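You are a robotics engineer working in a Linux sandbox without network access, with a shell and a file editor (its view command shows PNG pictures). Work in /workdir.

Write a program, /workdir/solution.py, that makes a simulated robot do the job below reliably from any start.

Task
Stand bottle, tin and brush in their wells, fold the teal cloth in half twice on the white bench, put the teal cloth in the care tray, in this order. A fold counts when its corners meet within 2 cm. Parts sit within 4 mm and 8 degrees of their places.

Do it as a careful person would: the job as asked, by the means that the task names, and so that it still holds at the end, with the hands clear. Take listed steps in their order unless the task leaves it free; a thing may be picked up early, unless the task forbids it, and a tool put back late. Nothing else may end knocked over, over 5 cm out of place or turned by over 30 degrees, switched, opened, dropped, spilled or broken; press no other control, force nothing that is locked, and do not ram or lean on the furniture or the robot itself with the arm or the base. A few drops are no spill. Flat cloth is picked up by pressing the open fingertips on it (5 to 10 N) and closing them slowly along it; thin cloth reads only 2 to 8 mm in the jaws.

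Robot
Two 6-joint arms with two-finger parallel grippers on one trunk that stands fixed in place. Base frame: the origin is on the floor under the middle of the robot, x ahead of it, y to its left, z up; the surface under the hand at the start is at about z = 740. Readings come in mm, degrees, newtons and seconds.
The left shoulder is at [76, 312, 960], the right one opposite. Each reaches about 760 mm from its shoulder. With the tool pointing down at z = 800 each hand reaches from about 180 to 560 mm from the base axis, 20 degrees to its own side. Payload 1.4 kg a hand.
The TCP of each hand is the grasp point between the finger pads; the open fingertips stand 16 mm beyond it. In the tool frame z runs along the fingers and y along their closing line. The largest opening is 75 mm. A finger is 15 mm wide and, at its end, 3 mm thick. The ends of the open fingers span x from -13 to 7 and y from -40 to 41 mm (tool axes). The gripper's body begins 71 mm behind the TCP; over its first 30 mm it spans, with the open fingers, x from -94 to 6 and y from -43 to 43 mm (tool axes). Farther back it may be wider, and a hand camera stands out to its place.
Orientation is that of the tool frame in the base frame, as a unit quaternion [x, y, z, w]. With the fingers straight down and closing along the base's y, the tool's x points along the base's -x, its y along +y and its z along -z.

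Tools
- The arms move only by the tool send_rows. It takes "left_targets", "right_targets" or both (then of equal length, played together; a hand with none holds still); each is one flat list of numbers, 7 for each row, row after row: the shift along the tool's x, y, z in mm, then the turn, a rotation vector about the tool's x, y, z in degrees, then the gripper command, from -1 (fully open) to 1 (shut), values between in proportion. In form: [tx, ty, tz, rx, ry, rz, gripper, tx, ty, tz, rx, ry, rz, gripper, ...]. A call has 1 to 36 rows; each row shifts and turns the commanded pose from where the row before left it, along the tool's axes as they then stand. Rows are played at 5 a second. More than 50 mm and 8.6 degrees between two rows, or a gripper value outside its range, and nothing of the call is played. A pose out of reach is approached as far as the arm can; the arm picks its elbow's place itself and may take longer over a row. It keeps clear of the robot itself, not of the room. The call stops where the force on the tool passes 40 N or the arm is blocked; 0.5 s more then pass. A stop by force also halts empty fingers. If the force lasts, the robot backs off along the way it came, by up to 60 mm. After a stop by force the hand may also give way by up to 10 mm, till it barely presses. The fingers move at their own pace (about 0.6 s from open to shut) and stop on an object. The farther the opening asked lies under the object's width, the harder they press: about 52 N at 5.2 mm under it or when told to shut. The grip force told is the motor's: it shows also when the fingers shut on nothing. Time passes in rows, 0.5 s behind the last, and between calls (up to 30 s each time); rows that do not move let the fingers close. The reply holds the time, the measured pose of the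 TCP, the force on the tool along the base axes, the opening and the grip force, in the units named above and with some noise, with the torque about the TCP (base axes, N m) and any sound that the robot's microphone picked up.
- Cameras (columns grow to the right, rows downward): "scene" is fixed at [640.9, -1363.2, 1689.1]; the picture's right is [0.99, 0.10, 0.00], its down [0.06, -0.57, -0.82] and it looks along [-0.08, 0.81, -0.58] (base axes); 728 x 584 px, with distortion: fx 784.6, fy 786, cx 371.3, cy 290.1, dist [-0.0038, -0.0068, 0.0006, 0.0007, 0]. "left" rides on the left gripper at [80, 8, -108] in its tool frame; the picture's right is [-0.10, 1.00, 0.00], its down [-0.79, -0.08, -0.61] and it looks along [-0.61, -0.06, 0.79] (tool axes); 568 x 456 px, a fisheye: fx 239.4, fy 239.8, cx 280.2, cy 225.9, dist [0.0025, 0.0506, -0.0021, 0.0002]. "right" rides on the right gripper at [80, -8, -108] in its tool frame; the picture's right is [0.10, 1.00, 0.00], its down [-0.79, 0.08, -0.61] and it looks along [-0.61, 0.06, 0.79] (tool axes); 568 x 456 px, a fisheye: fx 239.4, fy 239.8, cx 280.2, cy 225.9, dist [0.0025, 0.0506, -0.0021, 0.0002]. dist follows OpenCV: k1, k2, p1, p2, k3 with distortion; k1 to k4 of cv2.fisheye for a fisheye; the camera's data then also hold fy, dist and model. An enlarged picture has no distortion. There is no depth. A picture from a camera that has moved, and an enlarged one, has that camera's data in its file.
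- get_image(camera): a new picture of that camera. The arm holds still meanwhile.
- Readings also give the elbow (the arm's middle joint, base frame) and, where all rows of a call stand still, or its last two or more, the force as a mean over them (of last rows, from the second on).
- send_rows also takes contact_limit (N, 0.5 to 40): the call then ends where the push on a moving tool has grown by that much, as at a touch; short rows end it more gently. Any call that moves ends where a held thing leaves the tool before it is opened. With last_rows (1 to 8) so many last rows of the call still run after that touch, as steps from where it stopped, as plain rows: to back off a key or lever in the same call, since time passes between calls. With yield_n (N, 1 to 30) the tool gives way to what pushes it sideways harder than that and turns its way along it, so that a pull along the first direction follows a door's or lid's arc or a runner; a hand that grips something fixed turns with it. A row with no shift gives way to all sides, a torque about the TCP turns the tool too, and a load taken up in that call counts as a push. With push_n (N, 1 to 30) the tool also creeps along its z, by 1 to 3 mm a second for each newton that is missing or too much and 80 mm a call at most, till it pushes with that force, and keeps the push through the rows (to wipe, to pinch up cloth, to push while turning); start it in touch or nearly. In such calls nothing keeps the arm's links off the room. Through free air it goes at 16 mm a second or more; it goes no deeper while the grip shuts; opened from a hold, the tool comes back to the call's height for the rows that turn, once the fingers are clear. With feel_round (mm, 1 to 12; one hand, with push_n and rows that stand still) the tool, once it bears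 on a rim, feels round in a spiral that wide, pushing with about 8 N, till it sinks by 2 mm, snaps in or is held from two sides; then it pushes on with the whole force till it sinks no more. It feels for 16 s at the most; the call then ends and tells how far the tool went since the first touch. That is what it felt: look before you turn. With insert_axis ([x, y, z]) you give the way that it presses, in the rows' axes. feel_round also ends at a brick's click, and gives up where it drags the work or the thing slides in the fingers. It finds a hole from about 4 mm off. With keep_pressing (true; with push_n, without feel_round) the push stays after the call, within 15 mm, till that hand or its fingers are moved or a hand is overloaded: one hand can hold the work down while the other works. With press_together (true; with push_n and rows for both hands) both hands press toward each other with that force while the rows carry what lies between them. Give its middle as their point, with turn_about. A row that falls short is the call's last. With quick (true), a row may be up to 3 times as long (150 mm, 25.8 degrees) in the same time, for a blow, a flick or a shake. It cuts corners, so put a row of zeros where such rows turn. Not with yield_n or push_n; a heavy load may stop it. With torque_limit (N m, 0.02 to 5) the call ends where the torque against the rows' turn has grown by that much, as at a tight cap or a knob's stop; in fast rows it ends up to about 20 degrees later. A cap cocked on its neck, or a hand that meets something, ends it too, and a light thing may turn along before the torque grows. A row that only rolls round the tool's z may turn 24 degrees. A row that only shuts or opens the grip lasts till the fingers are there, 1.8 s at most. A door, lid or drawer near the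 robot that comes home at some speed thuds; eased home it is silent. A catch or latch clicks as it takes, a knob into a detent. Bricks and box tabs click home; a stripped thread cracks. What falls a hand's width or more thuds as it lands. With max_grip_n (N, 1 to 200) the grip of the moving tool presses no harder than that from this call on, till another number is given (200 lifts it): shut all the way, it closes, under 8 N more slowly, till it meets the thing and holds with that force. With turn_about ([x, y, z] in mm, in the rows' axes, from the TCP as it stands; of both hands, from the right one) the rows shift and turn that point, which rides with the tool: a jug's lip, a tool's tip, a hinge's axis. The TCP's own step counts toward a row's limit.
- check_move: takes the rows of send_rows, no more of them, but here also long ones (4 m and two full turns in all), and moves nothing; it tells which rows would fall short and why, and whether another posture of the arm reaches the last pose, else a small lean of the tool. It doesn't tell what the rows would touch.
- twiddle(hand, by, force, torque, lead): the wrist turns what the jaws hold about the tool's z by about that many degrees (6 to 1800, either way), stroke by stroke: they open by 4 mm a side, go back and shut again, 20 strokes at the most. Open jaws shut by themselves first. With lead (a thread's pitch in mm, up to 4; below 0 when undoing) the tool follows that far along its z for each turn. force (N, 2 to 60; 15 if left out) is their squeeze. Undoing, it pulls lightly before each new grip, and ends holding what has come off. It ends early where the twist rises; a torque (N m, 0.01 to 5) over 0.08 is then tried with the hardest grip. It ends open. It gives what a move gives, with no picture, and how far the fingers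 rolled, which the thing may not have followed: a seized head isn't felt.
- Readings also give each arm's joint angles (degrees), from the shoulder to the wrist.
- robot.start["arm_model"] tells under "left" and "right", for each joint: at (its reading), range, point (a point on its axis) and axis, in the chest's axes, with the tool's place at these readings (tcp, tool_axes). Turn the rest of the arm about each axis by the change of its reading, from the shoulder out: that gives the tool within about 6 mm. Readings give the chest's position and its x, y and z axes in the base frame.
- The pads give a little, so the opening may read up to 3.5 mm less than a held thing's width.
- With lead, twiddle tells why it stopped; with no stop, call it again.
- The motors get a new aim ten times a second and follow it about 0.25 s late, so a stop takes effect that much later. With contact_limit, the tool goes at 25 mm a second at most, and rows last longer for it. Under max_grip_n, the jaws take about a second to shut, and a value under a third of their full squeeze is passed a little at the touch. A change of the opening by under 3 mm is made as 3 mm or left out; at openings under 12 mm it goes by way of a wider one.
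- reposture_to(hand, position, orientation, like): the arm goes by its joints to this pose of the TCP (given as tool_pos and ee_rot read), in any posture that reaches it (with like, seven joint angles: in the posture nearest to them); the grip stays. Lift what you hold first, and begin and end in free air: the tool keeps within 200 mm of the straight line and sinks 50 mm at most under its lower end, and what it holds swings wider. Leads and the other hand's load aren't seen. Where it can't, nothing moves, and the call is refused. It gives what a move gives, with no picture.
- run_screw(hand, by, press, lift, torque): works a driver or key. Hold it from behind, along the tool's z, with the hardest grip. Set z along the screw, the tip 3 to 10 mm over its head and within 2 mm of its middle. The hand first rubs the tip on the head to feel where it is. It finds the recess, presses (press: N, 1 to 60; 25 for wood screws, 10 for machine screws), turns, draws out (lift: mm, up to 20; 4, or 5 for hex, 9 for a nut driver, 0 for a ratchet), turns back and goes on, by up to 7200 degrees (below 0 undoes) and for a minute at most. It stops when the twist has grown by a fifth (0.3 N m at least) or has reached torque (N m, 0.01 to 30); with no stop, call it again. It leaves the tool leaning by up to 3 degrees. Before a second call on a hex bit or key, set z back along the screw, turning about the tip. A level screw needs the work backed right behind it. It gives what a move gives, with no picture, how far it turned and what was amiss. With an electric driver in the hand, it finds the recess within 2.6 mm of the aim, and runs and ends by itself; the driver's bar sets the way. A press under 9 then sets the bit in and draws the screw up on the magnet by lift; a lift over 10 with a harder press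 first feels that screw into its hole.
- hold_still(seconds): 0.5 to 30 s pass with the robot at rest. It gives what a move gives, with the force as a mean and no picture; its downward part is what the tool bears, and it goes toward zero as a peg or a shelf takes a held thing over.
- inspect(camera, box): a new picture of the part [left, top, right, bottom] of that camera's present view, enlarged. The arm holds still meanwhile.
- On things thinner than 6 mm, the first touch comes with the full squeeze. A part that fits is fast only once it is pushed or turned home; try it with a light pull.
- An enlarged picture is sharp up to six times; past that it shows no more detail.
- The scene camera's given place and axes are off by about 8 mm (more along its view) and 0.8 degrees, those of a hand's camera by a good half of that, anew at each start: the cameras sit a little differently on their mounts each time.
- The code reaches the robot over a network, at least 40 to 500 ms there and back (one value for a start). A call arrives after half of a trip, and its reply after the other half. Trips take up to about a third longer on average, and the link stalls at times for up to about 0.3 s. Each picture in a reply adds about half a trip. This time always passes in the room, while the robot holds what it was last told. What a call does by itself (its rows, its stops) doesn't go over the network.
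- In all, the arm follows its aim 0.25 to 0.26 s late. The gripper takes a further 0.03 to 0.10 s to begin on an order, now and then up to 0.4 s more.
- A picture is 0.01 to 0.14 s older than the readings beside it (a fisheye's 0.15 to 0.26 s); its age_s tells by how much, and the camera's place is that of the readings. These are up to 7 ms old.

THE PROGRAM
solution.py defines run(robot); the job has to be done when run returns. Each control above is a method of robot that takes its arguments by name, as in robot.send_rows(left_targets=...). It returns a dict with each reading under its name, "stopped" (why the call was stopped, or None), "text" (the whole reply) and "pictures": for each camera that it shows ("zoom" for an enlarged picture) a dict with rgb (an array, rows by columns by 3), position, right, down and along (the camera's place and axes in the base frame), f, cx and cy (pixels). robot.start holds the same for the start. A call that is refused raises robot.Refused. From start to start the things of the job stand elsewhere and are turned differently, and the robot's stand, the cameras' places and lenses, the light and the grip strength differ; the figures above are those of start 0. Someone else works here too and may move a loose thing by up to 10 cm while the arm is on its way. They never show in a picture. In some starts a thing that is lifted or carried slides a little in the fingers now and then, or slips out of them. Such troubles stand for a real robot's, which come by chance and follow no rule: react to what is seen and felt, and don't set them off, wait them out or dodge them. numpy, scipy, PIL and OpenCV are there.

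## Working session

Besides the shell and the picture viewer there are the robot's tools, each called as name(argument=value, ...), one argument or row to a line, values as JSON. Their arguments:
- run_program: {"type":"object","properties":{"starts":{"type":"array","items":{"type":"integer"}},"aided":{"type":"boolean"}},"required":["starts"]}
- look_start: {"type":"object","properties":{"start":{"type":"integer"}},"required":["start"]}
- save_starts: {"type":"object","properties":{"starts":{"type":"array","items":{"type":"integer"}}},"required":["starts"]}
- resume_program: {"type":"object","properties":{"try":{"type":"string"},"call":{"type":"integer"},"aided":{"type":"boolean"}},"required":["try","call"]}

Start 0 reads:
t: 0.0
left_tool_pos: [250.1, 480.1, 994.7]
left_ee_rot: [-0.001, 1.0, 0.009, 0.001]
left_contact_force: [-0.5, 0.2, 0.0]
left_ft_torque: [0.0, -0.01, -0.03]
left_gripper_width: 75.1
left_grasp_force: 0.1
left_joint angles: [-37.2, 4.5, 0.0, 96.5, 78.3, 90.8, -37.0]
left_elbow: [92.9, 325.0, 1223.0]
right_tool_pos: [316.5, -105.3, 981.8]
right_ee_rot: [-0.001, 1.0, 0.004, 0.0]
right_contact_force: [-0.6, -0.2, -0.1]
right_ft_torque: [0.02, -0.01, 0.03]
right_gripper_width: 75.1
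right_grasp_force: 0.0
right_joint angles: [32.8, 18.8, 0.0, 82.2, 78.7, 89.6, 32.7]
right_elbow: [148.1, -243.1, 1209.9]
chest position: [0.1, -0.0, 959.9]
chest axes: [[1.0, -0.0004, 0.0], [0.0004, 1.0, 0.0], [0.0, 0.0, 1.0]]
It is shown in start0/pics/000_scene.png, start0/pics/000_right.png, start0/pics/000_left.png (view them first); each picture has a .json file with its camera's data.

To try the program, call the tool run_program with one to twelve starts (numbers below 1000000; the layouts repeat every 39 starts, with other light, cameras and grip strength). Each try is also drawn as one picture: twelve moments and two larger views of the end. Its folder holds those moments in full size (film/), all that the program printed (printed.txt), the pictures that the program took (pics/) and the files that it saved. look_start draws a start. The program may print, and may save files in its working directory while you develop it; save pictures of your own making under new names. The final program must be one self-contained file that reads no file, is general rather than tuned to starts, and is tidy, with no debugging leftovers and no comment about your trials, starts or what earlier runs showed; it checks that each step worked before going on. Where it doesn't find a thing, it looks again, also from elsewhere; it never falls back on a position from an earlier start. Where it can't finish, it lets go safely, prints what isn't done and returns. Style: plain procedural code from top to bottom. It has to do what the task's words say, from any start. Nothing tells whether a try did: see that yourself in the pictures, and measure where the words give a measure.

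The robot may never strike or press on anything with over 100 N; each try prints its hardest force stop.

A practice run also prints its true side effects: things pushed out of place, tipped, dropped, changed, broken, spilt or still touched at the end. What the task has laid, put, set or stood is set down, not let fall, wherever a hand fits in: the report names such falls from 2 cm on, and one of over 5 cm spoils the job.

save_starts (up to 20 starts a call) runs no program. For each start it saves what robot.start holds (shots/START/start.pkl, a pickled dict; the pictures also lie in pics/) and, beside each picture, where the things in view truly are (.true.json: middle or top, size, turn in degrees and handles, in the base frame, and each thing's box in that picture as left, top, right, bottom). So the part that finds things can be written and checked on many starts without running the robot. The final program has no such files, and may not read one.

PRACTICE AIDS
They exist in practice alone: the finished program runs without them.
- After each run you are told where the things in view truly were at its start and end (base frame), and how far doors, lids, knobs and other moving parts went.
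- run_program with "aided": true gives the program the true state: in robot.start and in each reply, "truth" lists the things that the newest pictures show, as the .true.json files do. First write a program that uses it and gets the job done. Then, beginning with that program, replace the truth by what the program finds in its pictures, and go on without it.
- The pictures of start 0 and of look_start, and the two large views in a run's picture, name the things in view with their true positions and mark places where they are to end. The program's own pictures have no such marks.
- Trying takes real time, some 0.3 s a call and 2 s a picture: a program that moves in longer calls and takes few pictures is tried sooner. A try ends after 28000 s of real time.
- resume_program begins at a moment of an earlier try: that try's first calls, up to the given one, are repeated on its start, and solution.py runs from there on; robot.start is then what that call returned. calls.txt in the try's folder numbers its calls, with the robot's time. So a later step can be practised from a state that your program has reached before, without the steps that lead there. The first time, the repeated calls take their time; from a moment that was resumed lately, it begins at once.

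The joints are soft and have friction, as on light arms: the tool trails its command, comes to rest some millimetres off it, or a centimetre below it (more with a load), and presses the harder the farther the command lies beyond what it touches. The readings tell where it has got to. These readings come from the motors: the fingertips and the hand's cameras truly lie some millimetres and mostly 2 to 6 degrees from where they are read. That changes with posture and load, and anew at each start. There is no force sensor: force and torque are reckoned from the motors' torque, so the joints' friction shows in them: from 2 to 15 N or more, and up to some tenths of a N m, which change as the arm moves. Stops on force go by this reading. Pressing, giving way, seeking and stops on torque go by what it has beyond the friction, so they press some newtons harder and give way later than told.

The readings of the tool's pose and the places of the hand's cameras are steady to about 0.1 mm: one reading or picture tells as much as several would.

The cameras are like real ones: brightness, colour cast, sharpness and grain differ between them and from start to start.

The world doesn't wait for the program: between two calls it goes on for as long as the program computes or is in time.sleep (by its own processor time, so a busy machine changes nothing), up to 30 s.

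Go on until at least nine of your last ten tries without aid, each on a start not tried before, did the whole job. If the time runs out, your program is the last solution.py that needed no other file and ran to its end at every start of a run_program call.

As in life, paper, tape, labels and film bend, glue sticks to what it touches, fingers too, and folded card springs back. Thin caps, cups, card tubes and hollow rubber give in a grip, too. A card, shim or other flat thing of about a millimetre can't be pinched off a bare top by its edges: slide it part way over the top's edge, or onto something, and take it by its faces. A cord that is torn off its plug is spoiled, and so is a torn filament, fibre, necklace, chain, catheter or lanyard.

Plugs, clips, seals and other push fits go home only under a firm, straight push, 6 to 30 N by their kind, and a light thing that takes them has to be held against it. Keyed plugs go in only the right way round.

```bash
cd /workdir; ls -laR . | head -50; cat start0/pics/*.json; nproc; free -g; python3 -V; pip list 2>/dev/null | head -50
```

```text
.:
total 16
drwxr-xr-x  4 agent agent 4096 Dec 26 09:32 .
drwxr-xr-x 22 root  root  4096 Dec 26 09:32 ..
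drwxr-xr-x  2 agent agent 4096 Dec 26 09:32 pics
drwxr-xr-x  3 agent agent 4096 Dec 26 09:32 start0

./pics:
total 8
drwxr-xr-x 2 agent agent 4096 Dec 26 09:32 .
drwxr-xr-x 4 agent agent 4096 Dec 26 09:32 ..

./start0:
total 12
drwxr-xr-x 3 agent agent 4096 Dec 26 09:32 .
drwxr-xr-x 4 agent agent 4096 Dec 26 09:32 ..
drwxr-xr-x 2 agent agent 4096 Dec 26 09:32 pics

./start0/pics:
total 1164
drwxr-xr-x 2 agent agent   4096 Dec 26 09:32 .
drwxr-xr-x 3 agent agent   4096 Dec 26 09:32 ..
-rw-r--r-- 1 agent agent    272 Jan  1  1970 000_left.json
-rw-r--r-- 1 agent agent 278329 Jan  1  1970 000_left.png
-rw-r--r-- 1 agent agent    272 Jan  1  1970 000_right.json
-rw-r--r-- 1 agent agent 387142 Jan  1  1970 000_right.png
-rw-r--r-- 1 agent agent    276 Jan  1  1970 000_scene.json
-rw-r--r-- 1 agent agent 501372 Jan  1  1970 000_scene.png
{"position": [170.1, 486.0, 1102.3], "right": [0.0952, 0.9953, 0.0174], "down": [0.7865, -0.0859, 0.6116], "along": [0.6102, -0.0446, -0.791], "f": 239.4, "cx": 280.2, "cy": 225.9, "fy": 239.8, "dist": [0.0025, 0.0506, -0.0021, 0.0002], "model": "fisheye", "age_s": 0.167}{"position": [236.7, -114.4, 1089.6], "right": [-0.0983, 0.9951, 0.0073], "down": [0.7862, 0.0732, 0.6136], "along": [0.6101, 0.066, -0.7896], "f": 239.4, "cx": 280.2, "cy": 225.9, "fy": 239.8, "dist": [0.0025, 0.0506, -0.0021, 0.0002], "model": "fisheye", "age_s": 0.172}{"position": [640.9, -1363.2, 1689.1], "right": [0.9949, 0.1011, 0.0], "down": [0.0582, -0.5722, -0.8181], "along": [-0.0827, 0.8139, -0.5751], "f": 784.6, "cx": 371.3, "cy": 290.1, "fy": 786.0, "dist": [-0.0038, -0.0068, 0.0006, 0.0007, 0], "model": "radial", "age_s": 0.101}2
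               total        used        free      shared  buff/cache   available
Mem:               3           0           3           0           0           3
Swap:              0           0           0
Python 3.13.15
```

View /workdir/start0/pics/000_scene.png

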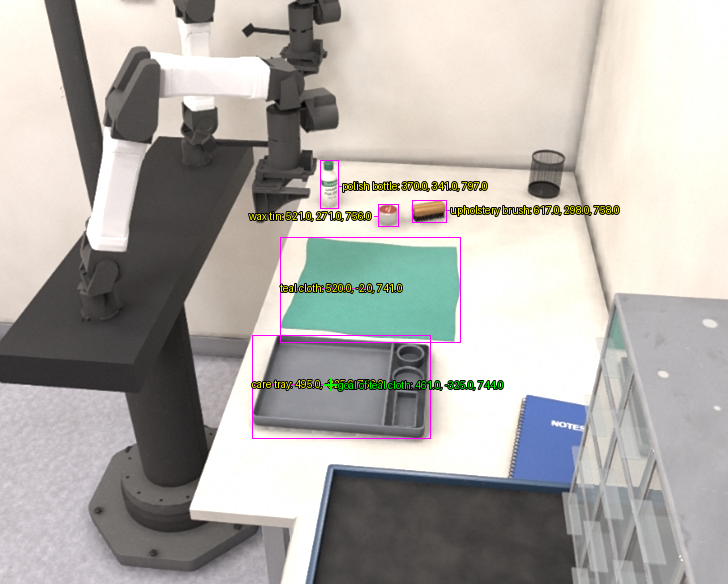

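View /workdir/start0/pics/000_right.png

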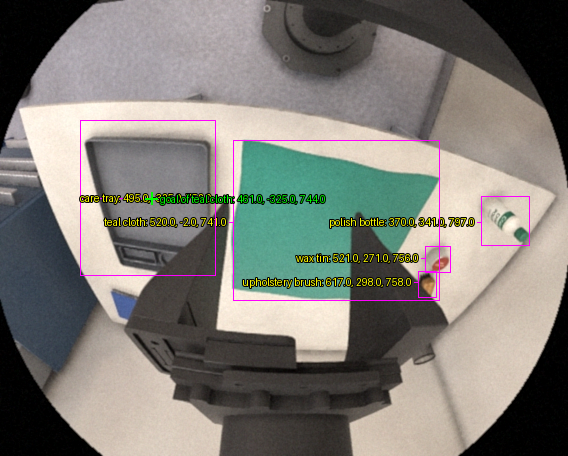

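View /workdir/start0/pics/000_left.png

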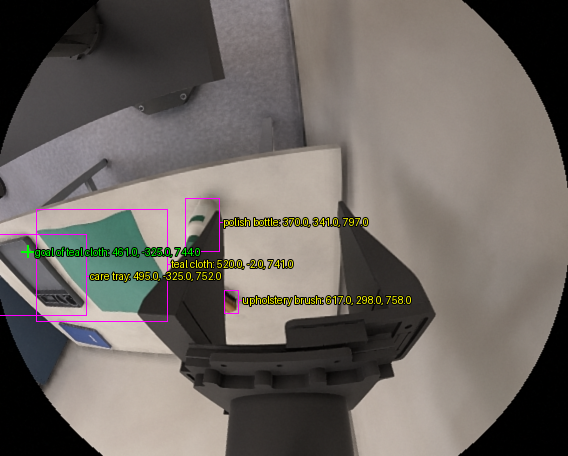

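save_starts(
  starts=[0,1,2,3,4,5,6,7,8,9,10,11,12,13,14,15,16,17,18,19],
)

```text
shots/0: start.pkl, pics/000_scene.true.json, pics/000_right.true.json, pics/000_left.true.json
shots/1: start.pkl, pics/000_scene.true.json, pics/000_right.true.json, pics/000_left.true.json
shots/2: start.pkl, pics/000_scene.true.json, pics/000_right.true.json, pics/000_left.true.json
shots/3: start.pkl, pics/000_scene.true.json, pics/000_right.true.json, pics/000_left.true.json
shots/4: start.pkl, pics/000_scene.true.json, pics/000_right.true.json, pics/000_left.true.json
shots/5: start.pkl, pics/000_scene.true.json, pics/000_right.true.json, pics/000_left.true.json
shots/6: start.pkl, pics/000_scene.true.json, pics/000_right.true.json, pics/000_left.true.json
shots/7: start.pkl, pics/000_scene.true.json, pics/000_right.true.json, pics/000_left.true.json
shots/8: start.pkl, pics/000_scene.true.json, pics/000_right.true.json, pics/000_left.true.json
shots/9: start.pkl, pics/000_scene.true.json, pics/000_right.true.json, pics/000_left.true.json
shots/10: start.pkl, pics/000_scene.true.json, pics/000_right.true.json, pics/000_left.true.json
shots/11: start.pkl, pics/000_scene.true.json, pics/000_right.true.json, pics/000_left.true.json
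shots/12: start.pkl, pics/000_scene.true.json, pics/000_right.true.json, pics/000_left.true.json
shots/13: start.pkl, pics/000_scene.true.json, pics/000_right.true.json, pics/000_left.true.json
shots/14: start.pkl, pics/000_scene.true.json, pics/000_right.true.json, pics/000_left.true.json
shots/15: start.pkl, pics/000_scene.true.json, pics/000_right.true.json, pics/000_left.true.json
shots/16: start.pkl, pics/000_scene.true.json, pics/000_right.true.json, pics/000_left.true.json
shots/17: start.pkl, pics/000_scene.true.json, pics/000_right.true.json, pics/000_left.true.json
shots/18: start.pkl, pics/000_scene.true.json, pics/000_right.true.json, pics/000_left.true.json
shots/19: start.pkl, pics/000_scene.true.json, pics/000_right.true.json, pics/000_left.true.json
```

```bash
cd /workdir; ls -R shots/0; cat shots/0/pics/000_scene.true.json; echo; python3 -c "
import pickle,pprint
s=pickle.load(open('shots/0/start.pkl','rb'))
for k,v in s.items():
    if k=='pictures':
        for c,p in v.items():
            print(c,{a:(b.shape if a=='rgb' else b) for a,b in p.items()})
    else:
        print(k,':',v)
"; python3 -c "import cv2,scipy,numpy,PIL;print(cv2.__version__,scipy.__version__,numpy.__version__,PIL.__version__)"; python3 -c "import matplotlib"; python3 -c "import skimage"
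```

```text
shots/0:
pics
start.pkl

shots/0/pics:
000_left.json
000_left.png
000_left.true.json
000_right.json
000_right.png
000_right.true.json
000_scene.json
000_scene.png
000_scene.true.json
{"time_s": 0.0, "things": [{"name": "polish bottle", "centre": [370.0, 341.0, 797.0], "size": [40.0, 40.0, 114.0], "yaw": 27.0, "tilt": 0, "foot_top_z": [740.0, 854.0], "box": [320, 160, 338, 208]}, {"name": "wax tin", "centre": [521.0, 271.0, 756.0], "size": [48.0, 48.0, 32.0], "yaw": -97.0, "tilt": 0, "foot_top_z": [740.0, 772.0], "box": [378, 204, 398, 226]}, {"name": "upholstery brush", "centre": [617.0, 298.0, 758.0], "size": [80.0, 31.0, 36.0], "yaw": 25.0, "tilt": 0, "foot_top_z": [740.0, 776.0], "box": [412, 200, 446, 222]}, {"name": "teal cloth", "centre": [520.0, -2.0, 741.0], "corners": [[345.0, -167.0, 741.0], [687.0, -173.0, 741.0], [686.0, 170.0, 741.0], [345.0, 176.0, 741.0]], "top_z": 742.0, "own_corners": [[345.0, 176.0, 741.0], [345.0, -167.0, 741.0], [687.0, -173.0, 741.0], [686.0, 170.0, 741.0]], "lies_open": 1.0, "box": [280, 237, 460, 342]}, {"name": "white bench", "top": [645.0, -15.0, 740.0], "size": [1190.0, 690.0], "yaw": -90.0}, {"name": "care tray", "top": [461.0, -325.0, 744.0], "size": [212.0, 212.0], "yaw": -90.0}, {"name": "care tray", "centre": [495.0, -325.0, 752.0], "size": [222.0, 290.0, 24.0], "yaw": -90.0, "tilt": 0, "foot_top_z": [740.0, 764.0], "box": [252, 335, 430, 438]}]}
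stopped : None
text : t: 0.0
left_tool_pos: [250.1, 480.1, 994.7]
left_ee_rot: [-0.001, 1.0, 0.009, 0.001]
left_contact_force: [-0.5, 0.2, 0.0]
left_ft_torque: [0.0, -0.01, -0.03]
left_gripper_width: 75.1
left_grasp_force: 0.1
left_joint angles: [-37.2, 4.5, 0.0, 96.5, 78.3, 90.8, -37.0]
left_elbow: [92.9, 325.0, 1223.0]
right_tool_pos: [316.5, -105.3, 981.8]
right_ee_rot: [-0.001, 1.0, 0.004, 0.0]
right_contact_force: [-0.6, -0.2, -0.1]
right_ft_torque: [0.02, -0.01, 0.03]
right_gripper_width: 75.1
right_grasp_force: 0.0
right_joint angles: [32.8, 18.8, 0.0, 82.2, 78.7, 89.6, 32.7]
right_elbow: [148.1, -243.1, 1209.9]
chest position: [0.1, -0.0, 959.9]
chest axes: [[1.0, -0.0004, 0.0], [0.0004, 1.0, 0.0], [0.0, 0.0, 1.0]]
t : 0.0
left_tool_pos : [250.1, 480.1, 994.7]
left_ee_rot : [-0.001, 1.0, 0.009, 0.001]
left_contact_force : [-0.5, 0.2, 0.0]
left_ft_torque : [0.0, -0.01, -0.03]
left_gripper_width : 75.1
left_grasp_force : 0.1
left_joint angles : [-37.2, 4.5, 0.0, 96.5, 78.3, 90.8, -37.0]
left_elbow : [92.9, 325.0, 1223.0]
right_tool_pos : [316.5, -105.3, 981.8]
right_ee_rot : [-0.001, 1.0, 0.004, 0.0]
right_contact_force : [-0.6, -0.2, -0.1]
right_ft_torque : [0.02, -0.01, 0.03]
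right_gripper_width : 75.1
right_grasp_force : 0.0
right_joint angles : [32.8, 18.8, 0.0, 82.2, 78.7, 89.6, 32.7]
right_elbow : [148.1, -243.1, 1209.9]
chest position : [0.1, -0.0, 959.9]
chest axes : [[1.0, -0.0004, 0.0], [0.0004, 1.0, 0.0], [0.0, 0.0, 1.0]]
scene {'position': array([  640.9, -1363.2,  1689.1]), 'right': array([0.9949, 0.1011, 0.    ]), 'down': array([ 0.0582, -0.5722, -0.8181]), 'along': array([-0.0827,  0.8139, -0.5751]), 'f': 784.6, 'cx': 371.3, 'cy': 290.1, 'fy': 786.0, 'dist': array([-0.0038, -0.0068,  0.0006,  0.0007,  0.    ]), 'model': 'radial', 'age_s': 0.101, 'rgb': (584, 728, 3)}
right {'position': array([ 236.7, -114.4, 1089.6]), 'right': array([-0.0983,  0.9951,  0.0073]), 'down': array([0.7862, 0.0732, 0.6136]), 'along': array([ 0.6101,  0.066 , -0.7896]), 'f': 239.4, 'cx': 280.2, 'cy': 225.9, 'fy': 239.8, 'dist': array([ 0.0025,  0.0506, -0.0021,  0.0002]), 'model': 'fisheye', 'age_s': 0.172, 'rgb': (456, 568, 3)}
left {'position': array([ 170.1,  486. , 1102.3]), 'right': array([0.0952, 0.9953, 0.0174]), 'down': array([ 0.7865, -0.0859,  0.6116]), 'along': array([ 0.6102, -0.0446, -0.791 ]), 'f': 239.4, 'cx': 280.2, 'cy': 225.9, 'fy': 239.8, 'dist': array([ 0.0025,  0.0506, -0.0021,  0.0002]), 'model': 'fisheye', 'age_s': 0.167, 'rgb': (456, 568, 3)}
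arm_model : {'left': {'at': [-37.19, 4.52, 0.0, 96.52, 78.31, 90.76, -37.03], 'range': [[-148.0, 173.0], [-88.0, 118.0], [0.0, 0.0], [2.0, 175.0], [-88.0, 88.0], [2.0, 178.0], [-118.0, 118.0]], 'point': [[60.0, 300.0, -40.9], [75.9, 312.1, 0.0], [75.9, 312.1, 0.0], [92.5, 324.6, 263.2], [293.2, 476.9, 275.2], [325.4, 501.3, 201.6], [293.9, 478.1, 165.9]], 'axis': [[0.0, 0.0, -1.0], [-0.6044, 0.7966, 0.0], [0.0, 0.0, 0.0], [-0.6044, 0.7966, 0.0], [-0.6044, 0.7966, 0.0], [0.7966, 0.6044, 0.0113], [-0.0009, -0.0175, 0.9998]], 'slides': [False, False, False, False, False, False, False], 'tcp': [250.0, 480.2, 34.8], 'tool_axes': [[-1.0, -0.0029, -0.001], [-0.0029, 0.9998, 0.0174], [0.0009, 0.0175, -0.9998]]}, 'right': {'at': [32.79, 18.78, 0.0, 82.2, 78.74, 89.64, 32.7], 'range': [[-148.0, 173.0], [-88.0, 118.0], [0.0, 0.0], [2.0, 175.0], [-88.0, 88.0], [2.0, 178.0], [-118.0, 118.0]], 'point': [[60.0, -300.0, -40.9], [76.8, -289.1, 0.0], [76.8, -289.1, 0.0], [148.3, -243.1, 249.9], [360.1, -106.7, 262.2], [393.6, -85.1, 188.4], [360.4, -106.2, 152.9]], 'axis': [[0.0, 0.0, 1.0], [-0.5415, 0.8407, 0.0], [0.0, 0.0, 0.0], [-0.5415, 0.8407, 0.0], [-0.5415, 0.8407, 0.0], [-0.8407, -0.5415, -0.0049], [0.0007, 0.008, -1.0]], 'slides': [False, False, False, False, False, False, False], 'tcp': [316.5, -105.3, 21.8], 'tool_axes': [[-1.0, -0.0015, -0.0007], [-0.0015, 1.0, 0.008], [0.0007, 0.008, -1.0]]}}
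4.12.0 1.16.1 2.3.5 12.3.0Traceback (most recent call last):
  File "<string>", line 1, in <module>
    import matplotlib
ModuleNotFoundError: No module named 'matplotlib'
Traceback (most recent call last):
  File "<string>", line 1, in <module>
    import skimage
ModuleNotFoundError: No module named 'skimage'
```

save_starts(
  starts=[20,21,22,23,24,25,26,27,28,29,30,31,32,33,34,35,36,37,38],
)

```text
shots/20: start.pkl, pics/000_scene.true.json, pics/000_right.true.json, pics/000_left.true.json
shots/21: start.pkl, pics/000_scene.true.json, pics/000_right.true.json, pics/000_left.true.json
shots/22: start.pkl, pics/000_scene.true.json, pics/000_right.true.json, pics/000_left.true.json
shots/23: start.pkl, pics/000_scene.true.json, pics/000_right.true.json, pics/000_left.true.json
shots/24: start.pkl, pics/000_scene.true.json, pics/000_right.true.json, pics/000_left.true.json
shots/25: start.pkl, pics/000_scene.true.json, pics/000_right.true.json, pics/000_left.true.json
shots/26: start.pkl, pics/000_scene.true.json, pics/000_right.true.json, pics/000_left.true.json
shots/27: start.pkl, pics/000_scene.true.json, pics/000_right.true.json, pics/000_left.true.json
shots/28: start.pkl, pics/000_scene.true.json, pics/000_right.true.json, pics/000_left.true.json
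shots/29: start.pkl, pics/000_scene.true.json, pics/000_right.true.json, pics/000_left.true.json
shots/30: start.pkl, pics/000_scene.true.json, pics/000_right.true.json, pics/000_left.true.json
shots/31: start.pkl, pics/000_scene.true.json, pics/000_right.true.json, pics/000_left.true.json
shots/32: start.pkl, pics/000_scene.true.json, pics/000_right.true.json, pics/000_left.true.json
shots/33: start.pkl, pics/000_scene.true.json, pics/000_right.true.json, pics/000_left.true.json
shots/34: start.pkl, pics/000_scene.true.json, pics/000_right.true.json, pics/000_left.true.json
shots/35: start.pkl, pics/000_scene.true.json, pics/000_right.true.json, pics/000_left.true.json
shots/36: start.pkl, pics/000_scene.true.json, pics/000_right.true.json, pics/000_left.true.json
shots/37: start.pkl, pics/000_scene.true.json, pics/000_right.true.json, pics/000_left.true.json
shots/38: start.pkl, pics/000_scene.true.json, pics/000_right.true.json, pics/000_left.true.json
```

```bash
cd /workdir; mkdir -p dev; cat > dev/summ.py <<'E'
import json,pickle,numpy as np,glob,cv2
for i in range(39):
    try: s=pickle.load(open(f'shots/{i}/start.pkl','rb'))
    except: continue
    T={}
    for c in ['scene','left','right']:
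        for t in json.load(open(f'shots/{i}/pics/000_{c}.true.json'))['things']:
            T[t['name']+('_top' if 'top' in t else '')]=t
    o=f'{i:2d} '
    for n,t in T.items():
        if 'corners' in t:
            c=np.array(t['own_corners']); o+=f"| cloth {t['centre'][:2]} {np.linalg.norm(c[0]-c[1]):.0f}x{np.linalg.norm(c[1]-c[2]):.0f} y{np.degrees(np.arctan2(*(c[2]-c[1])[1::-1])):.0f} "
        elif 'centre' in t: o+=f"| {n.split()[-1]} {[int(x) for x in t['centre']]} {[int(x) for x in t['size']]} y{t['yaw']:.0f} "
        elif 'bench' in n: o+=f"| {n.split()[-1]} {[int(x) for x in t['top']]} y{t['yaw']:.0f} "
    print(o.replace(', ',','))
E
python3 dev/summ.py
```

```text
 0 | bottle [370,341,797] [40,40,114] y27 | tin [521,271,756] [48,48,32] y-97 | brush [617,298,758] [80,31,36] y25 | cloth [520.0,-2.0] 343x342 y-1 | bench_top [645,-15,740] y-90 | tray [495,-325,752] [222,290,24] y-90 
 1 | bottle [296,257,797] [40,40,114] y-176 | tin [392,289,756] [48,48,32] y0 | brush [310,366,758] [80,31,36] y-129 | cloth [371.0,-19.0] 344x342 y3 | bench_top [495,-15,740] y-90 | tray [345,-325,752] [222,290,24] y-90 
 2 | bottle [345,266,797] [40,40,114] y108 | tin [505,275,756] [48,48,32] y173 | brush [419,324,758] [80,31,36] y65 | cloth [482.0,43.0] 343x342 y5 | bench_top [595,35,740] y-90 | tray [445,-275,752] [222,290,24] y-90 
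 3 | bottle [488,393,797] [40,40,114] y159 | tin [574,391,756] [48,48,32] y14 | brush [317,338,758] [80,31,36] y120 | cloth [511.0,112.0] 343x341 y0 | bench_top [595,85,740] y-90 | tray [445,-225,752] [222,290,24] y-90 
 4 | bottle [372,377,797] [40,40,114] y145 | tin [294,387,756] [48,48,32] y37 | brush [508,349,758] [80,31,36] y19 | cloth [425.0,114.0] 344x341 y3 | bench_top [545,85,740] y-90 | tray [395,-225,752] [222,290,24] y-90 
 5 | bottle [652,180,797] [40,40,114] y-18 | tin [407,175,756] [48,48,32] y32 | brush [372,318,758] [80,31,36] y-107 | cloth [554.0,-48.0] 343x342 y-1 | bench_top [645,-65,740] y-90 | tray [495,-375,752] [222,290,24] y-90 
 6 | bottle [560,334,797] [40,40,114] y121 | tin [678,179,756] [48,48,32] y28 | brush [380,351,758] [80,31,36] y-85 | cloth [455.0,5.0] 343x342 y6 | bench_top [595,-15,740] y-90 | tray [445,-325,752] [222,290,24] y-90 
 7 | bottle [505,324,797] [40,40,114] y-9 | tin [633,413,756] [48,48,32] y-57 | brush [387,293,758] [80,31,36] y-1 | cloth [507.0,35.0] 344x341 y6 | bench_top [645,35,740] y-90 | tray [495,-275,752] [222,290,24] y-90 
 8 | bottle [304,398,797] [40,40,114] y72 | tin [495,343,756] [48,48,32] y25 | brush [343,289,758] [80,31,36] y-155 | cloth [438.0,48.0] 343x342 y7 | bench_top [545,35,740] y-90 | tray [395,-275,752] [222,290,24] y-90 
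 9 | bottle [583,402,797] [40,40,114] y16 | tin [348,379,756] [48,48,32] y-12 | brush [430,552,758] [80,31,36] y23 | cloth [472.0,139.0] 343x341 y-1 | bench_top [595,135,740] y-90 | tray [445,-175,752] [222,290,24] y-90 
10 | bottle [465,337,797] [40,40,114] y134 | tin [303,282,756] [48,48,32] y48 | brush [343,429,758] [80,31,36] y73 | cloth [490.0,41.0] 344x342 y-2 | bench_top [595,35,740] y-90 | tray [445,-275,752] [222,290,24] y-90 
11 | bottle [714,231,797] [40,40,114] y45 | tin [586,246,756] [48,48,32] y82 | brush [379,310,758] [80,31,36] y-104 | cloth [559.0,2.0] 343x341 y11 | bench_top [645,-15,740] y-90 | tray [495,-325,752] [222,290,24] y-90 
12 | bottle [594,247,797] [40,40,114] y59 | tin [290,280,756] [48,48,32] y-3 | brush [503,270,758] [80,31,36] y-4 | cloth [472.0,-47.0] 343x342 y4 | bench_top [545,-65,740] y-90 | tray [395,-375,752] [222,290,24] y-90 
13 | bottle [408,389,797] [40,40,114] y58 | tin [569,365,756] [48,48,32] y34 | brush [701,131,758] [80,31,36] y0 | cloth [433.0,-13.0] 344x342 y7 | bench_top [545,-15,740] y-90 | tray [395,-325,752] [222,290,24] y-90 
14 | bottle [334,268,797] [40,40,114] y72 | tin [545,179,756] [48,48,32] y-86 | brush [483,282,758] [80,31,36] y-94 | cloth [472.0,-52.0] 343x342 y-2 | bench_top [545,-65,740] y-90 | tray [395,-375,752] [222,290,24] y-90 
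15 | bottle [416,365,797] [40,40,114] y44 | tin [424,284,756] [48,48,32] y13 | brush [314,306,758] [80,31,36] y-136 | cloth [483.0,-12.0] 343x341 y3 | bench_top [545,-15,740] y-90 | tray [395,-325,752] [222,290,24] y-90 
16 | bottle [586,256,797] [40,40,114] y77 | tin [649,351,756] [48,48,32] y-86 | brush [385,261,758] [80,31,36] y-122 | cloth [405.0,-8.0] 343x342 y1 | bench_top [545,-15,740] y-90 | tray [395,-325,752] [222,290,24] y-90 
17 | bottle [397,492,797] [40,40,114] y105 | tin [593,334,756] [48,48,32] y-3 | brush [284,359,758] [80,31,36] y-53 | cloth [443.0,112.0] 344x341 y1 | bench_top [545,85,740] y-90 | tray [395,-225,752] [222,290,24] y-90 
18 | bottle [661,293,797] [40,40,114] y30 | tin [330,227,756] [48,48,32] y126 | brush [373,378,758] [80,31,36] y-84 | cloth [510.0,0.0] 343x341 y8 | bench_top [645,-15,740] y-90 | tray [495,-325,752] [222,290,24] y-90 
19 | bottle [704,311,797] [40,40,114] y-9 | tin [540,374,756] [48,48,32] y129 | brush [285,386,758] [80,31,36] y18 | cloth [411.0,102.0] 343x342 y2 | bench_top [545,85,740] y-90 | tray [395,-225,752] [222,290,24] y-90 
20 | bottle [772,242,797] [40,40,114] y103 | tin [569,413,756] [48,48,32] y44 | brush [495,292,758] [80,31,36] y69 | cloth [529.0,42.0] 344x341 y3 | bench_top [645,35,740] y-90 | tray [495,-275,752] [222,290,24] y-90 
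21 | bottle [577,257,797] [40,40,114] y112 | tin [477,225,756] [48,48,32] y60 | brush [390,304,758] [80,31,36] y172 | cloth [516.0,-1.0] 343x342 y6 | bench_top [645,-15,740] y-90 | tray [495,-325,752] [222,290,24] y-90 
22 | bottle [565,404,797] [40,40,114] y11 | tin [473,426,756] [48,48,32] y-64 | brush [325,354,758] [80,31,36] y-99 | cloth [490.0,110.0] 344x341 y-7 | bench_top [545,85,740] y-90 | tray [395,-225,752] [222,290,24] y-90 
23 | bottle [605,286,797] [40,40,114] y-81 | tin [478,248,756] [48,48,32] y78 | brush [364,285,758] [80,31,36] y-42 | cloth [464.0,-17.0] 343x342 y-0 | bench_top [545,-15,740] y-90 | tray [395,-325,752] [222,290,24] y-90 
24 | bottle [373,366,797] [40,40,114] y113 | tin [374,463,756] [48,48,32] y133 | brush [501,413,758] [80,31,36] y-51 | cloth [525.0,142.0] 344x341 y-2 | bench_top [645,135,740] y-90 | tray [495,-175,752] [222,290,24] y-90 
25 | bottle [579,240,797] [40,40,114] y-172 | tin [443,270,756] [48,48,32] y71 | brush [481,412,758] [80,31,36] y-48 | cloth [421.0,-23.0] 343x342 y4 | bench_top [545,-15,740] y-90 | tray [395,-325,752] [222,290,24] y-90 
26 | bottle [686,290,797] [40,40,114] y-56 | tin [449,472,756] [48,48,32] y-9 | brush [568,287,758] [80,31,36] y-114 | cloth [582.0,48.0] 343x342 y4 | bench_top [695,35,740] y-90 | tray [545,-275,752] [222,290,24] y-90 
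27 | bottle [471,283,797] [40,40,114] y39 | tin [617,320,756] [48,48,32] y163 | brush [381,302,758] [80,31,36] y52 | cloth [436.0,32.0] 343x341 y9 | bench_top [545,-15,740] y-90 | tray [395,-325,752] [222,290,24] y-90 
28 | bottle [346,192,797] [40,40,114] y123 | tin [283,331,756] [48,48,32] y102 | brush [698,212,758] [80,31,36] y-43 | cloth [493.0,-50.0] 344x341 y3 | bench_top [595,-65,740] y-90 | tray [445,-375,752] [222,290,24] y-90 
29 | bottle [638,326,797] [40,40,114] y-21 | tin [434,273,756] [48,48,32] y40 | brush [474,435,758] [80,31,36] y-43 | cloth [434.0,27.0] 344x341 y2 | bench_top [595,35,740] y-90 | tray [445,-275,752] [222,290,24] y-90 
30 | bottle [655,358,797] [40,40,114] y3 | tin [499,308,756] [48,48,32] y168 | brush [344,345,758] [80,31,36] y17 | cloth [517.0,44.0] 343x342 y0 | bench_top [595,35,740] y-90 | tray [445,-275,752] [222,290,24] y-90 
31 | bottle [504,446,797] [40,40,114] y-155 | tin [378,519,756] [48,48,32] y102 | brush [320,422,758] [80,31,36] y-87 | cloth [465.0,178.0] 344x342 y9 | bench_top [545,135,740] y-90 | tray [395,-175,752] [222,290,24] y-90 
32 | bottle [495,374,797] [40,40,114] y24 | tin [687,378,756] [48,48,32] y-178 | brush [445,485,758] [80,31,36] y-170 | cloth [541.0,135.0] 344x341 y-1 | bench_top [645,135,740] y-90 | tray [495,-175,752] [222,290,24] y-90 
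33 | bottle [585,282,797] [40,40,114] y107 | tin [491,274,756] [48,48,32] y-21 | brush [372,333,758] [80,31,36] y-79 | cloth [577.0,23.0] 344x342 y-11 | bench_top [645,-15,740] y-90 | tray [495,-325,752] [222,290,24] y-90 
34 | bottle [292,376,797] [40,40,114] y74 | tin [446,465,756] [48,48,32] y-152 | brush [643,392,758] [80,31,36] y28 | cloth [419.0,97.0] 344x341 y-5 | bench_top [545,85,740] y-90 | tray [395,-225,752] [222,290,24] y-90 
35 | bottle [411,470,797] [40,40,114] y-111 | tin [302,489,756] [48,48,32] y40 | brush [300,381,758] [80,31,36] y31 | cloth [395.0,98.0] 343x341 y-1 | bench_top [495,85,740] y-90 | tray [345,-225,752] [222,290,24] y-90 
36 | bottle [754,149,797] [40,40,114] y147 | tin [447,194,756] [48,48,32] y158 | brush [353,233,758] [80,31,36] y-112 | cloth [533.0,-60.0] 343x342 y-2 | bench_top [645,-65,740] y-90 | tray [495,-375,752] [222,290,24] y-90 
37 | bottle [440,261,797] [40,40,114] y-43 | tin [561,242,756] [48,48,32] y129 | brush [479,366,758] [80,31,36] y-28 | cloth [539.0,9.0] 343x342 y-0 | bench_top [595,-15,740] y-90 | tray [445,-325,752] [222,290,24] y-90 
38 | bottle [377,232,797] [40,40,114] y-61 | tin [712,150,756] [48,48,32] y19 | brush [538,304,758] [80,31,36] y-164 | cloth [458.0,11.0] 343x341 y3 | bench_top [595,-15,740] y-90 | tray [445,-325,752] [222,290,24] y-90 
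```

```bash
cd /workdir; cat > dev/mont.py <<'E'
import pickle,numpy as np,cv2,sys
def mont(ims,cols,scale=1):
    ims=[cv2.resize(i,None,fx=scale,fy=scale,interpolation=cv2.INTER_AREA) for i in ims]
    while len(ims)%cols: ims.append(ims[0]*0)
    return np.vstack([np.hstack(ims[i:i+cols]) for i in range(0,len(ims),cols)])
if __name__=='__main__':
    ims=[]
    for i in range(39):
        s=pickle.load(open(f'shots/{i}/start.pkl','rb'))
        im=s['pictures']['scene']['rgb'][:,:,::-1].copy()
        cv2.putText(im,str(i),(10,40),0,1.4,(0,0,255),3)
        ims.append(im)
        print(i,s['pictures']['scene']['position'],s['pictures']['scene']['along'],s['pictures']['scene']['f'],s['left_tool_pos'],s['right_tool_pos'])
    cv2.imwrite('dev/m1.png',mont(ims[:20],4,0.65))
    cv2.imwrite('dev/m2.png',mont(ims[20:],4,0.65))
E
python3 dev/mont.py
```

```text
0 [  640.9 -1363.2  1689.1] [-0.0827  0.8139 -0.5751] 784.6 [250.1, 480.1, 994.7] [316.5, -105.3, 981.8]
1 [ 518.1 -966.7 1647.7] [-0.1435  0.6751 -0.7237] 673.8 [374.1, 233.7, 954.6] [267.6, -57.7, 989.1]
2 [ 735.1 -677.6 1859.3] [-0.1889  0.5104 -0.8389] 659.3 [236.5, 491.9, 1020.7] [268.4, -53.1, 955.1]
3 [ 755.   332.4 2066.3] [-0.1973 -0.0766 -0.9773] 491.3 [211.4, 507.2, 1028.9] [325.2, -76.7, 955.1]
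4 [  651.5 -1179.6  1794.9] [-0.1443  0.7551 -0.6395] 784.6 [204.2, 519.0, 978.3] [267.3, -42.1, 955.5]
5 [ 567.  -833.6 1848.1] [-0.0453  0.5124 -0.8575] 594.5 [265.5, 453.6, 952.7] [309.6, -122.7, 955.4]
6 [  487.3 -1284.7  1818.4] [-0.0211  0.7511 -0.6599] 779.6 [377.2, 181.2, 955.1] [311.9, -118.7, 955.3]
7 [ 797.4 -915.5 1613.9] [-0.2261  0.7076 -0.6695] 675.8 [233.0, 499.2, 1011.8] [324.3, -82.0, 955.2]
8 [ 634.6 -901.3 1651.1] [-0.1776  0.6803 -0.7111] 666.2 [309.1, 245.0, 1017.2] [267.9, -55.7, 985.1]
9 [ 626.5 -917.4 1482. ] [-0.1665  0.7895 -0.5908] 684.3 [183.9, 534.5, 994.8] [271.9, -21.6, 954.5]
10 [ 723.3 -776.3 1778.1] [-0.1943  0.5891 -0.7844] 641.5 [226.4, 502.9, 993.7] [271.2, -40.7, 990.5]
11 [ 795.5 -917.6 1676.9] [-0.211   0.6537 -0.7268] 705.1 [255.9, 473.4, 1012.4] [250.7, -105.6, 1021.2]
12 [ 747.5 -440.7 2022.4] [-0.2486  0.3449 -0.9051] 615.5 [264.8, 459.9, 1013.9] [312.2, -121.1, 988.9]
13 [ 534.9 -923.9 2177.6] [-0.0833  0.5232 -0.8482] 710.8 [247.3, 478.0, 954.1] [315.9, -108.0, 955.5]
14 [ 607.6 -526.4 2020.2] [-0.1184  0.3447 -0.9312] 596.2 [268.1, 456.7, 955.2] [306.9, -132.0, 982.4]
15 [  636.5 -1160.8  1952.2] [-0.1434  0.6769 -0.722 ] 782.5 [242.8, 489.0, 954.6] [317.2, -109.8, 990.7]
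16 [  729.5 -1024.7  2066.3] [-0.1774  0.583  -0.7928] 784.6 [249.7, 479.0, 954.3] [312.0, -120.5, 955.7]
17 [  613.  -1053.   1960.4] [-0.1341  0.6744 -0.7261] 761.5 [200.9, 522.2, 1004.1] [272.1, -31.4, 954.5]
18 [ 679.6 -892.7 1736.4] [-0.1303  0.6267 -0.7683] 619.3 [248.3, 481.1, 955.3] [320.6, -93.6, 955.4]
19 [ 645.3 -689.6 1817. ] [-0.1675  0.5404 -0.8246] 669.9 [212.9, 510.1, 1014.7] [272.4, -19.2, 955.4]
20 [ 620.5 -684.5 1882.3] [-0.1031  0.4968 -0.8617] 579.1 [237.8, 487.8, 988.8] [317.4, -109.9, 955.4]
21 [  470.8 -1063.2  1512.1] [-0.0011  0.7761 -0.6306] 614.4 [254.5, 474.2, 953.6] [310.5, -124.2, 955.5]
22 [ 100.8 -822.  2129.6] [ 0.0952  0.5195 -0.8491] 679.0 [203.1, 519.3, 1024.9] [269.7, -46.6, 954.5]
23 [ 255.    29.8 2109.1] [ 0.0795 -0.0066 -0.9968] 612.7 [253.1, 476.3, 1018.3] [307.2, -129.0, 955.3]
24 [ 694.2 -897.6 1515.1] [-0.1754  0.7717 -0.6113] 671.6 [194.2, 522.6, 976.3] [271.3, -27.6, 955.4]
25 [ 759.9 -739.5 1827.7] [-0.238   0.5277 -0.8154] 676.3 [242.2, 479.2, 1027.4] [317.5, -107.1, 955.3]
26 [  640.4 -1189.5  1876.2] [-0.0738  0.724  -0.6859] 764.1 [235.6, 491.6, 998.0] [266.8, -57.5, 955.9]
27 [ 689.6 -693.3 1883.5] [-0.1873  0.4869 -0.8531] 664.8 [248.6, 484.9, 955.4] [308.4, -118.1, 955.6]
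28 [   19.3 -1270.3  1788.6] [ 0.158   0.7174 -0.6785] 784.6 [265.5, 456.1, 954.6] [309.4, -126.7, 981.8]
29 [ 647.1 -785.5 1787. ] [-0.1389  0.5772 -0.8047] 632.0 [231.4, 495.6, 1025.1] [266.2, -58.2, 955.9]
30 [ 762.9 -817.7 1725.5] [-0.2239  0.6229 -0.7496] 681.3 [231.1, 497.6, 954.8] [267.3, -61.6, 975.1]
31 [ 683.6 -538.  1882.3] [-0.1996  0.496  -0.8451] 629.3 [204.7, 619.3, 956.8] [271.5, 36.0, 954.4]
32 [ 796.6 -674.2 1771.6] [-0.213   0.5826 -0.7844] 676.3 [195.0, 509.7, 997.3] [272.3, -5.3, 955.0]
33 [  464.8 -1079.7  2050.8] [ 0.024   0.5992 -0.8002] 732.1 [250.1, 479.0, 954.9] [265.6, -62.2, 1004.6]
34 [ 775.  -832.4 1622.4] [-0.2844  0.6939 -0.6616] 677.8 [195.0, 517.4, 989.3] [273.2, -20.9, 954.9]
35 [ 673.  -637.4 1835.8] [-0.2344  0.5416 -0.8073] 637.0 [176.7, 539.5, 954.0] [272.9, 7.1, 955.0]
36 [ 726.6 -773.  1877.2] [-0.1495  0.4912 -0.8581] 637.5 [271.2, 449.7, 984.3] [284.2, -177.5, 996.1]
37 [ 818.4 -957.8 1595.4] [-0.2786  0.7092 -0.6476] 686.6 [251.0, 481.4, 954.6] [266.6, -64.3, 1005.2]
38 [ 683.8 -860.6 1756.8] [-0.1614  0.6064 -0.7786] 635.7 [256.7, 469.5, 954.4] [308.0, -127.4, 976.2]
```

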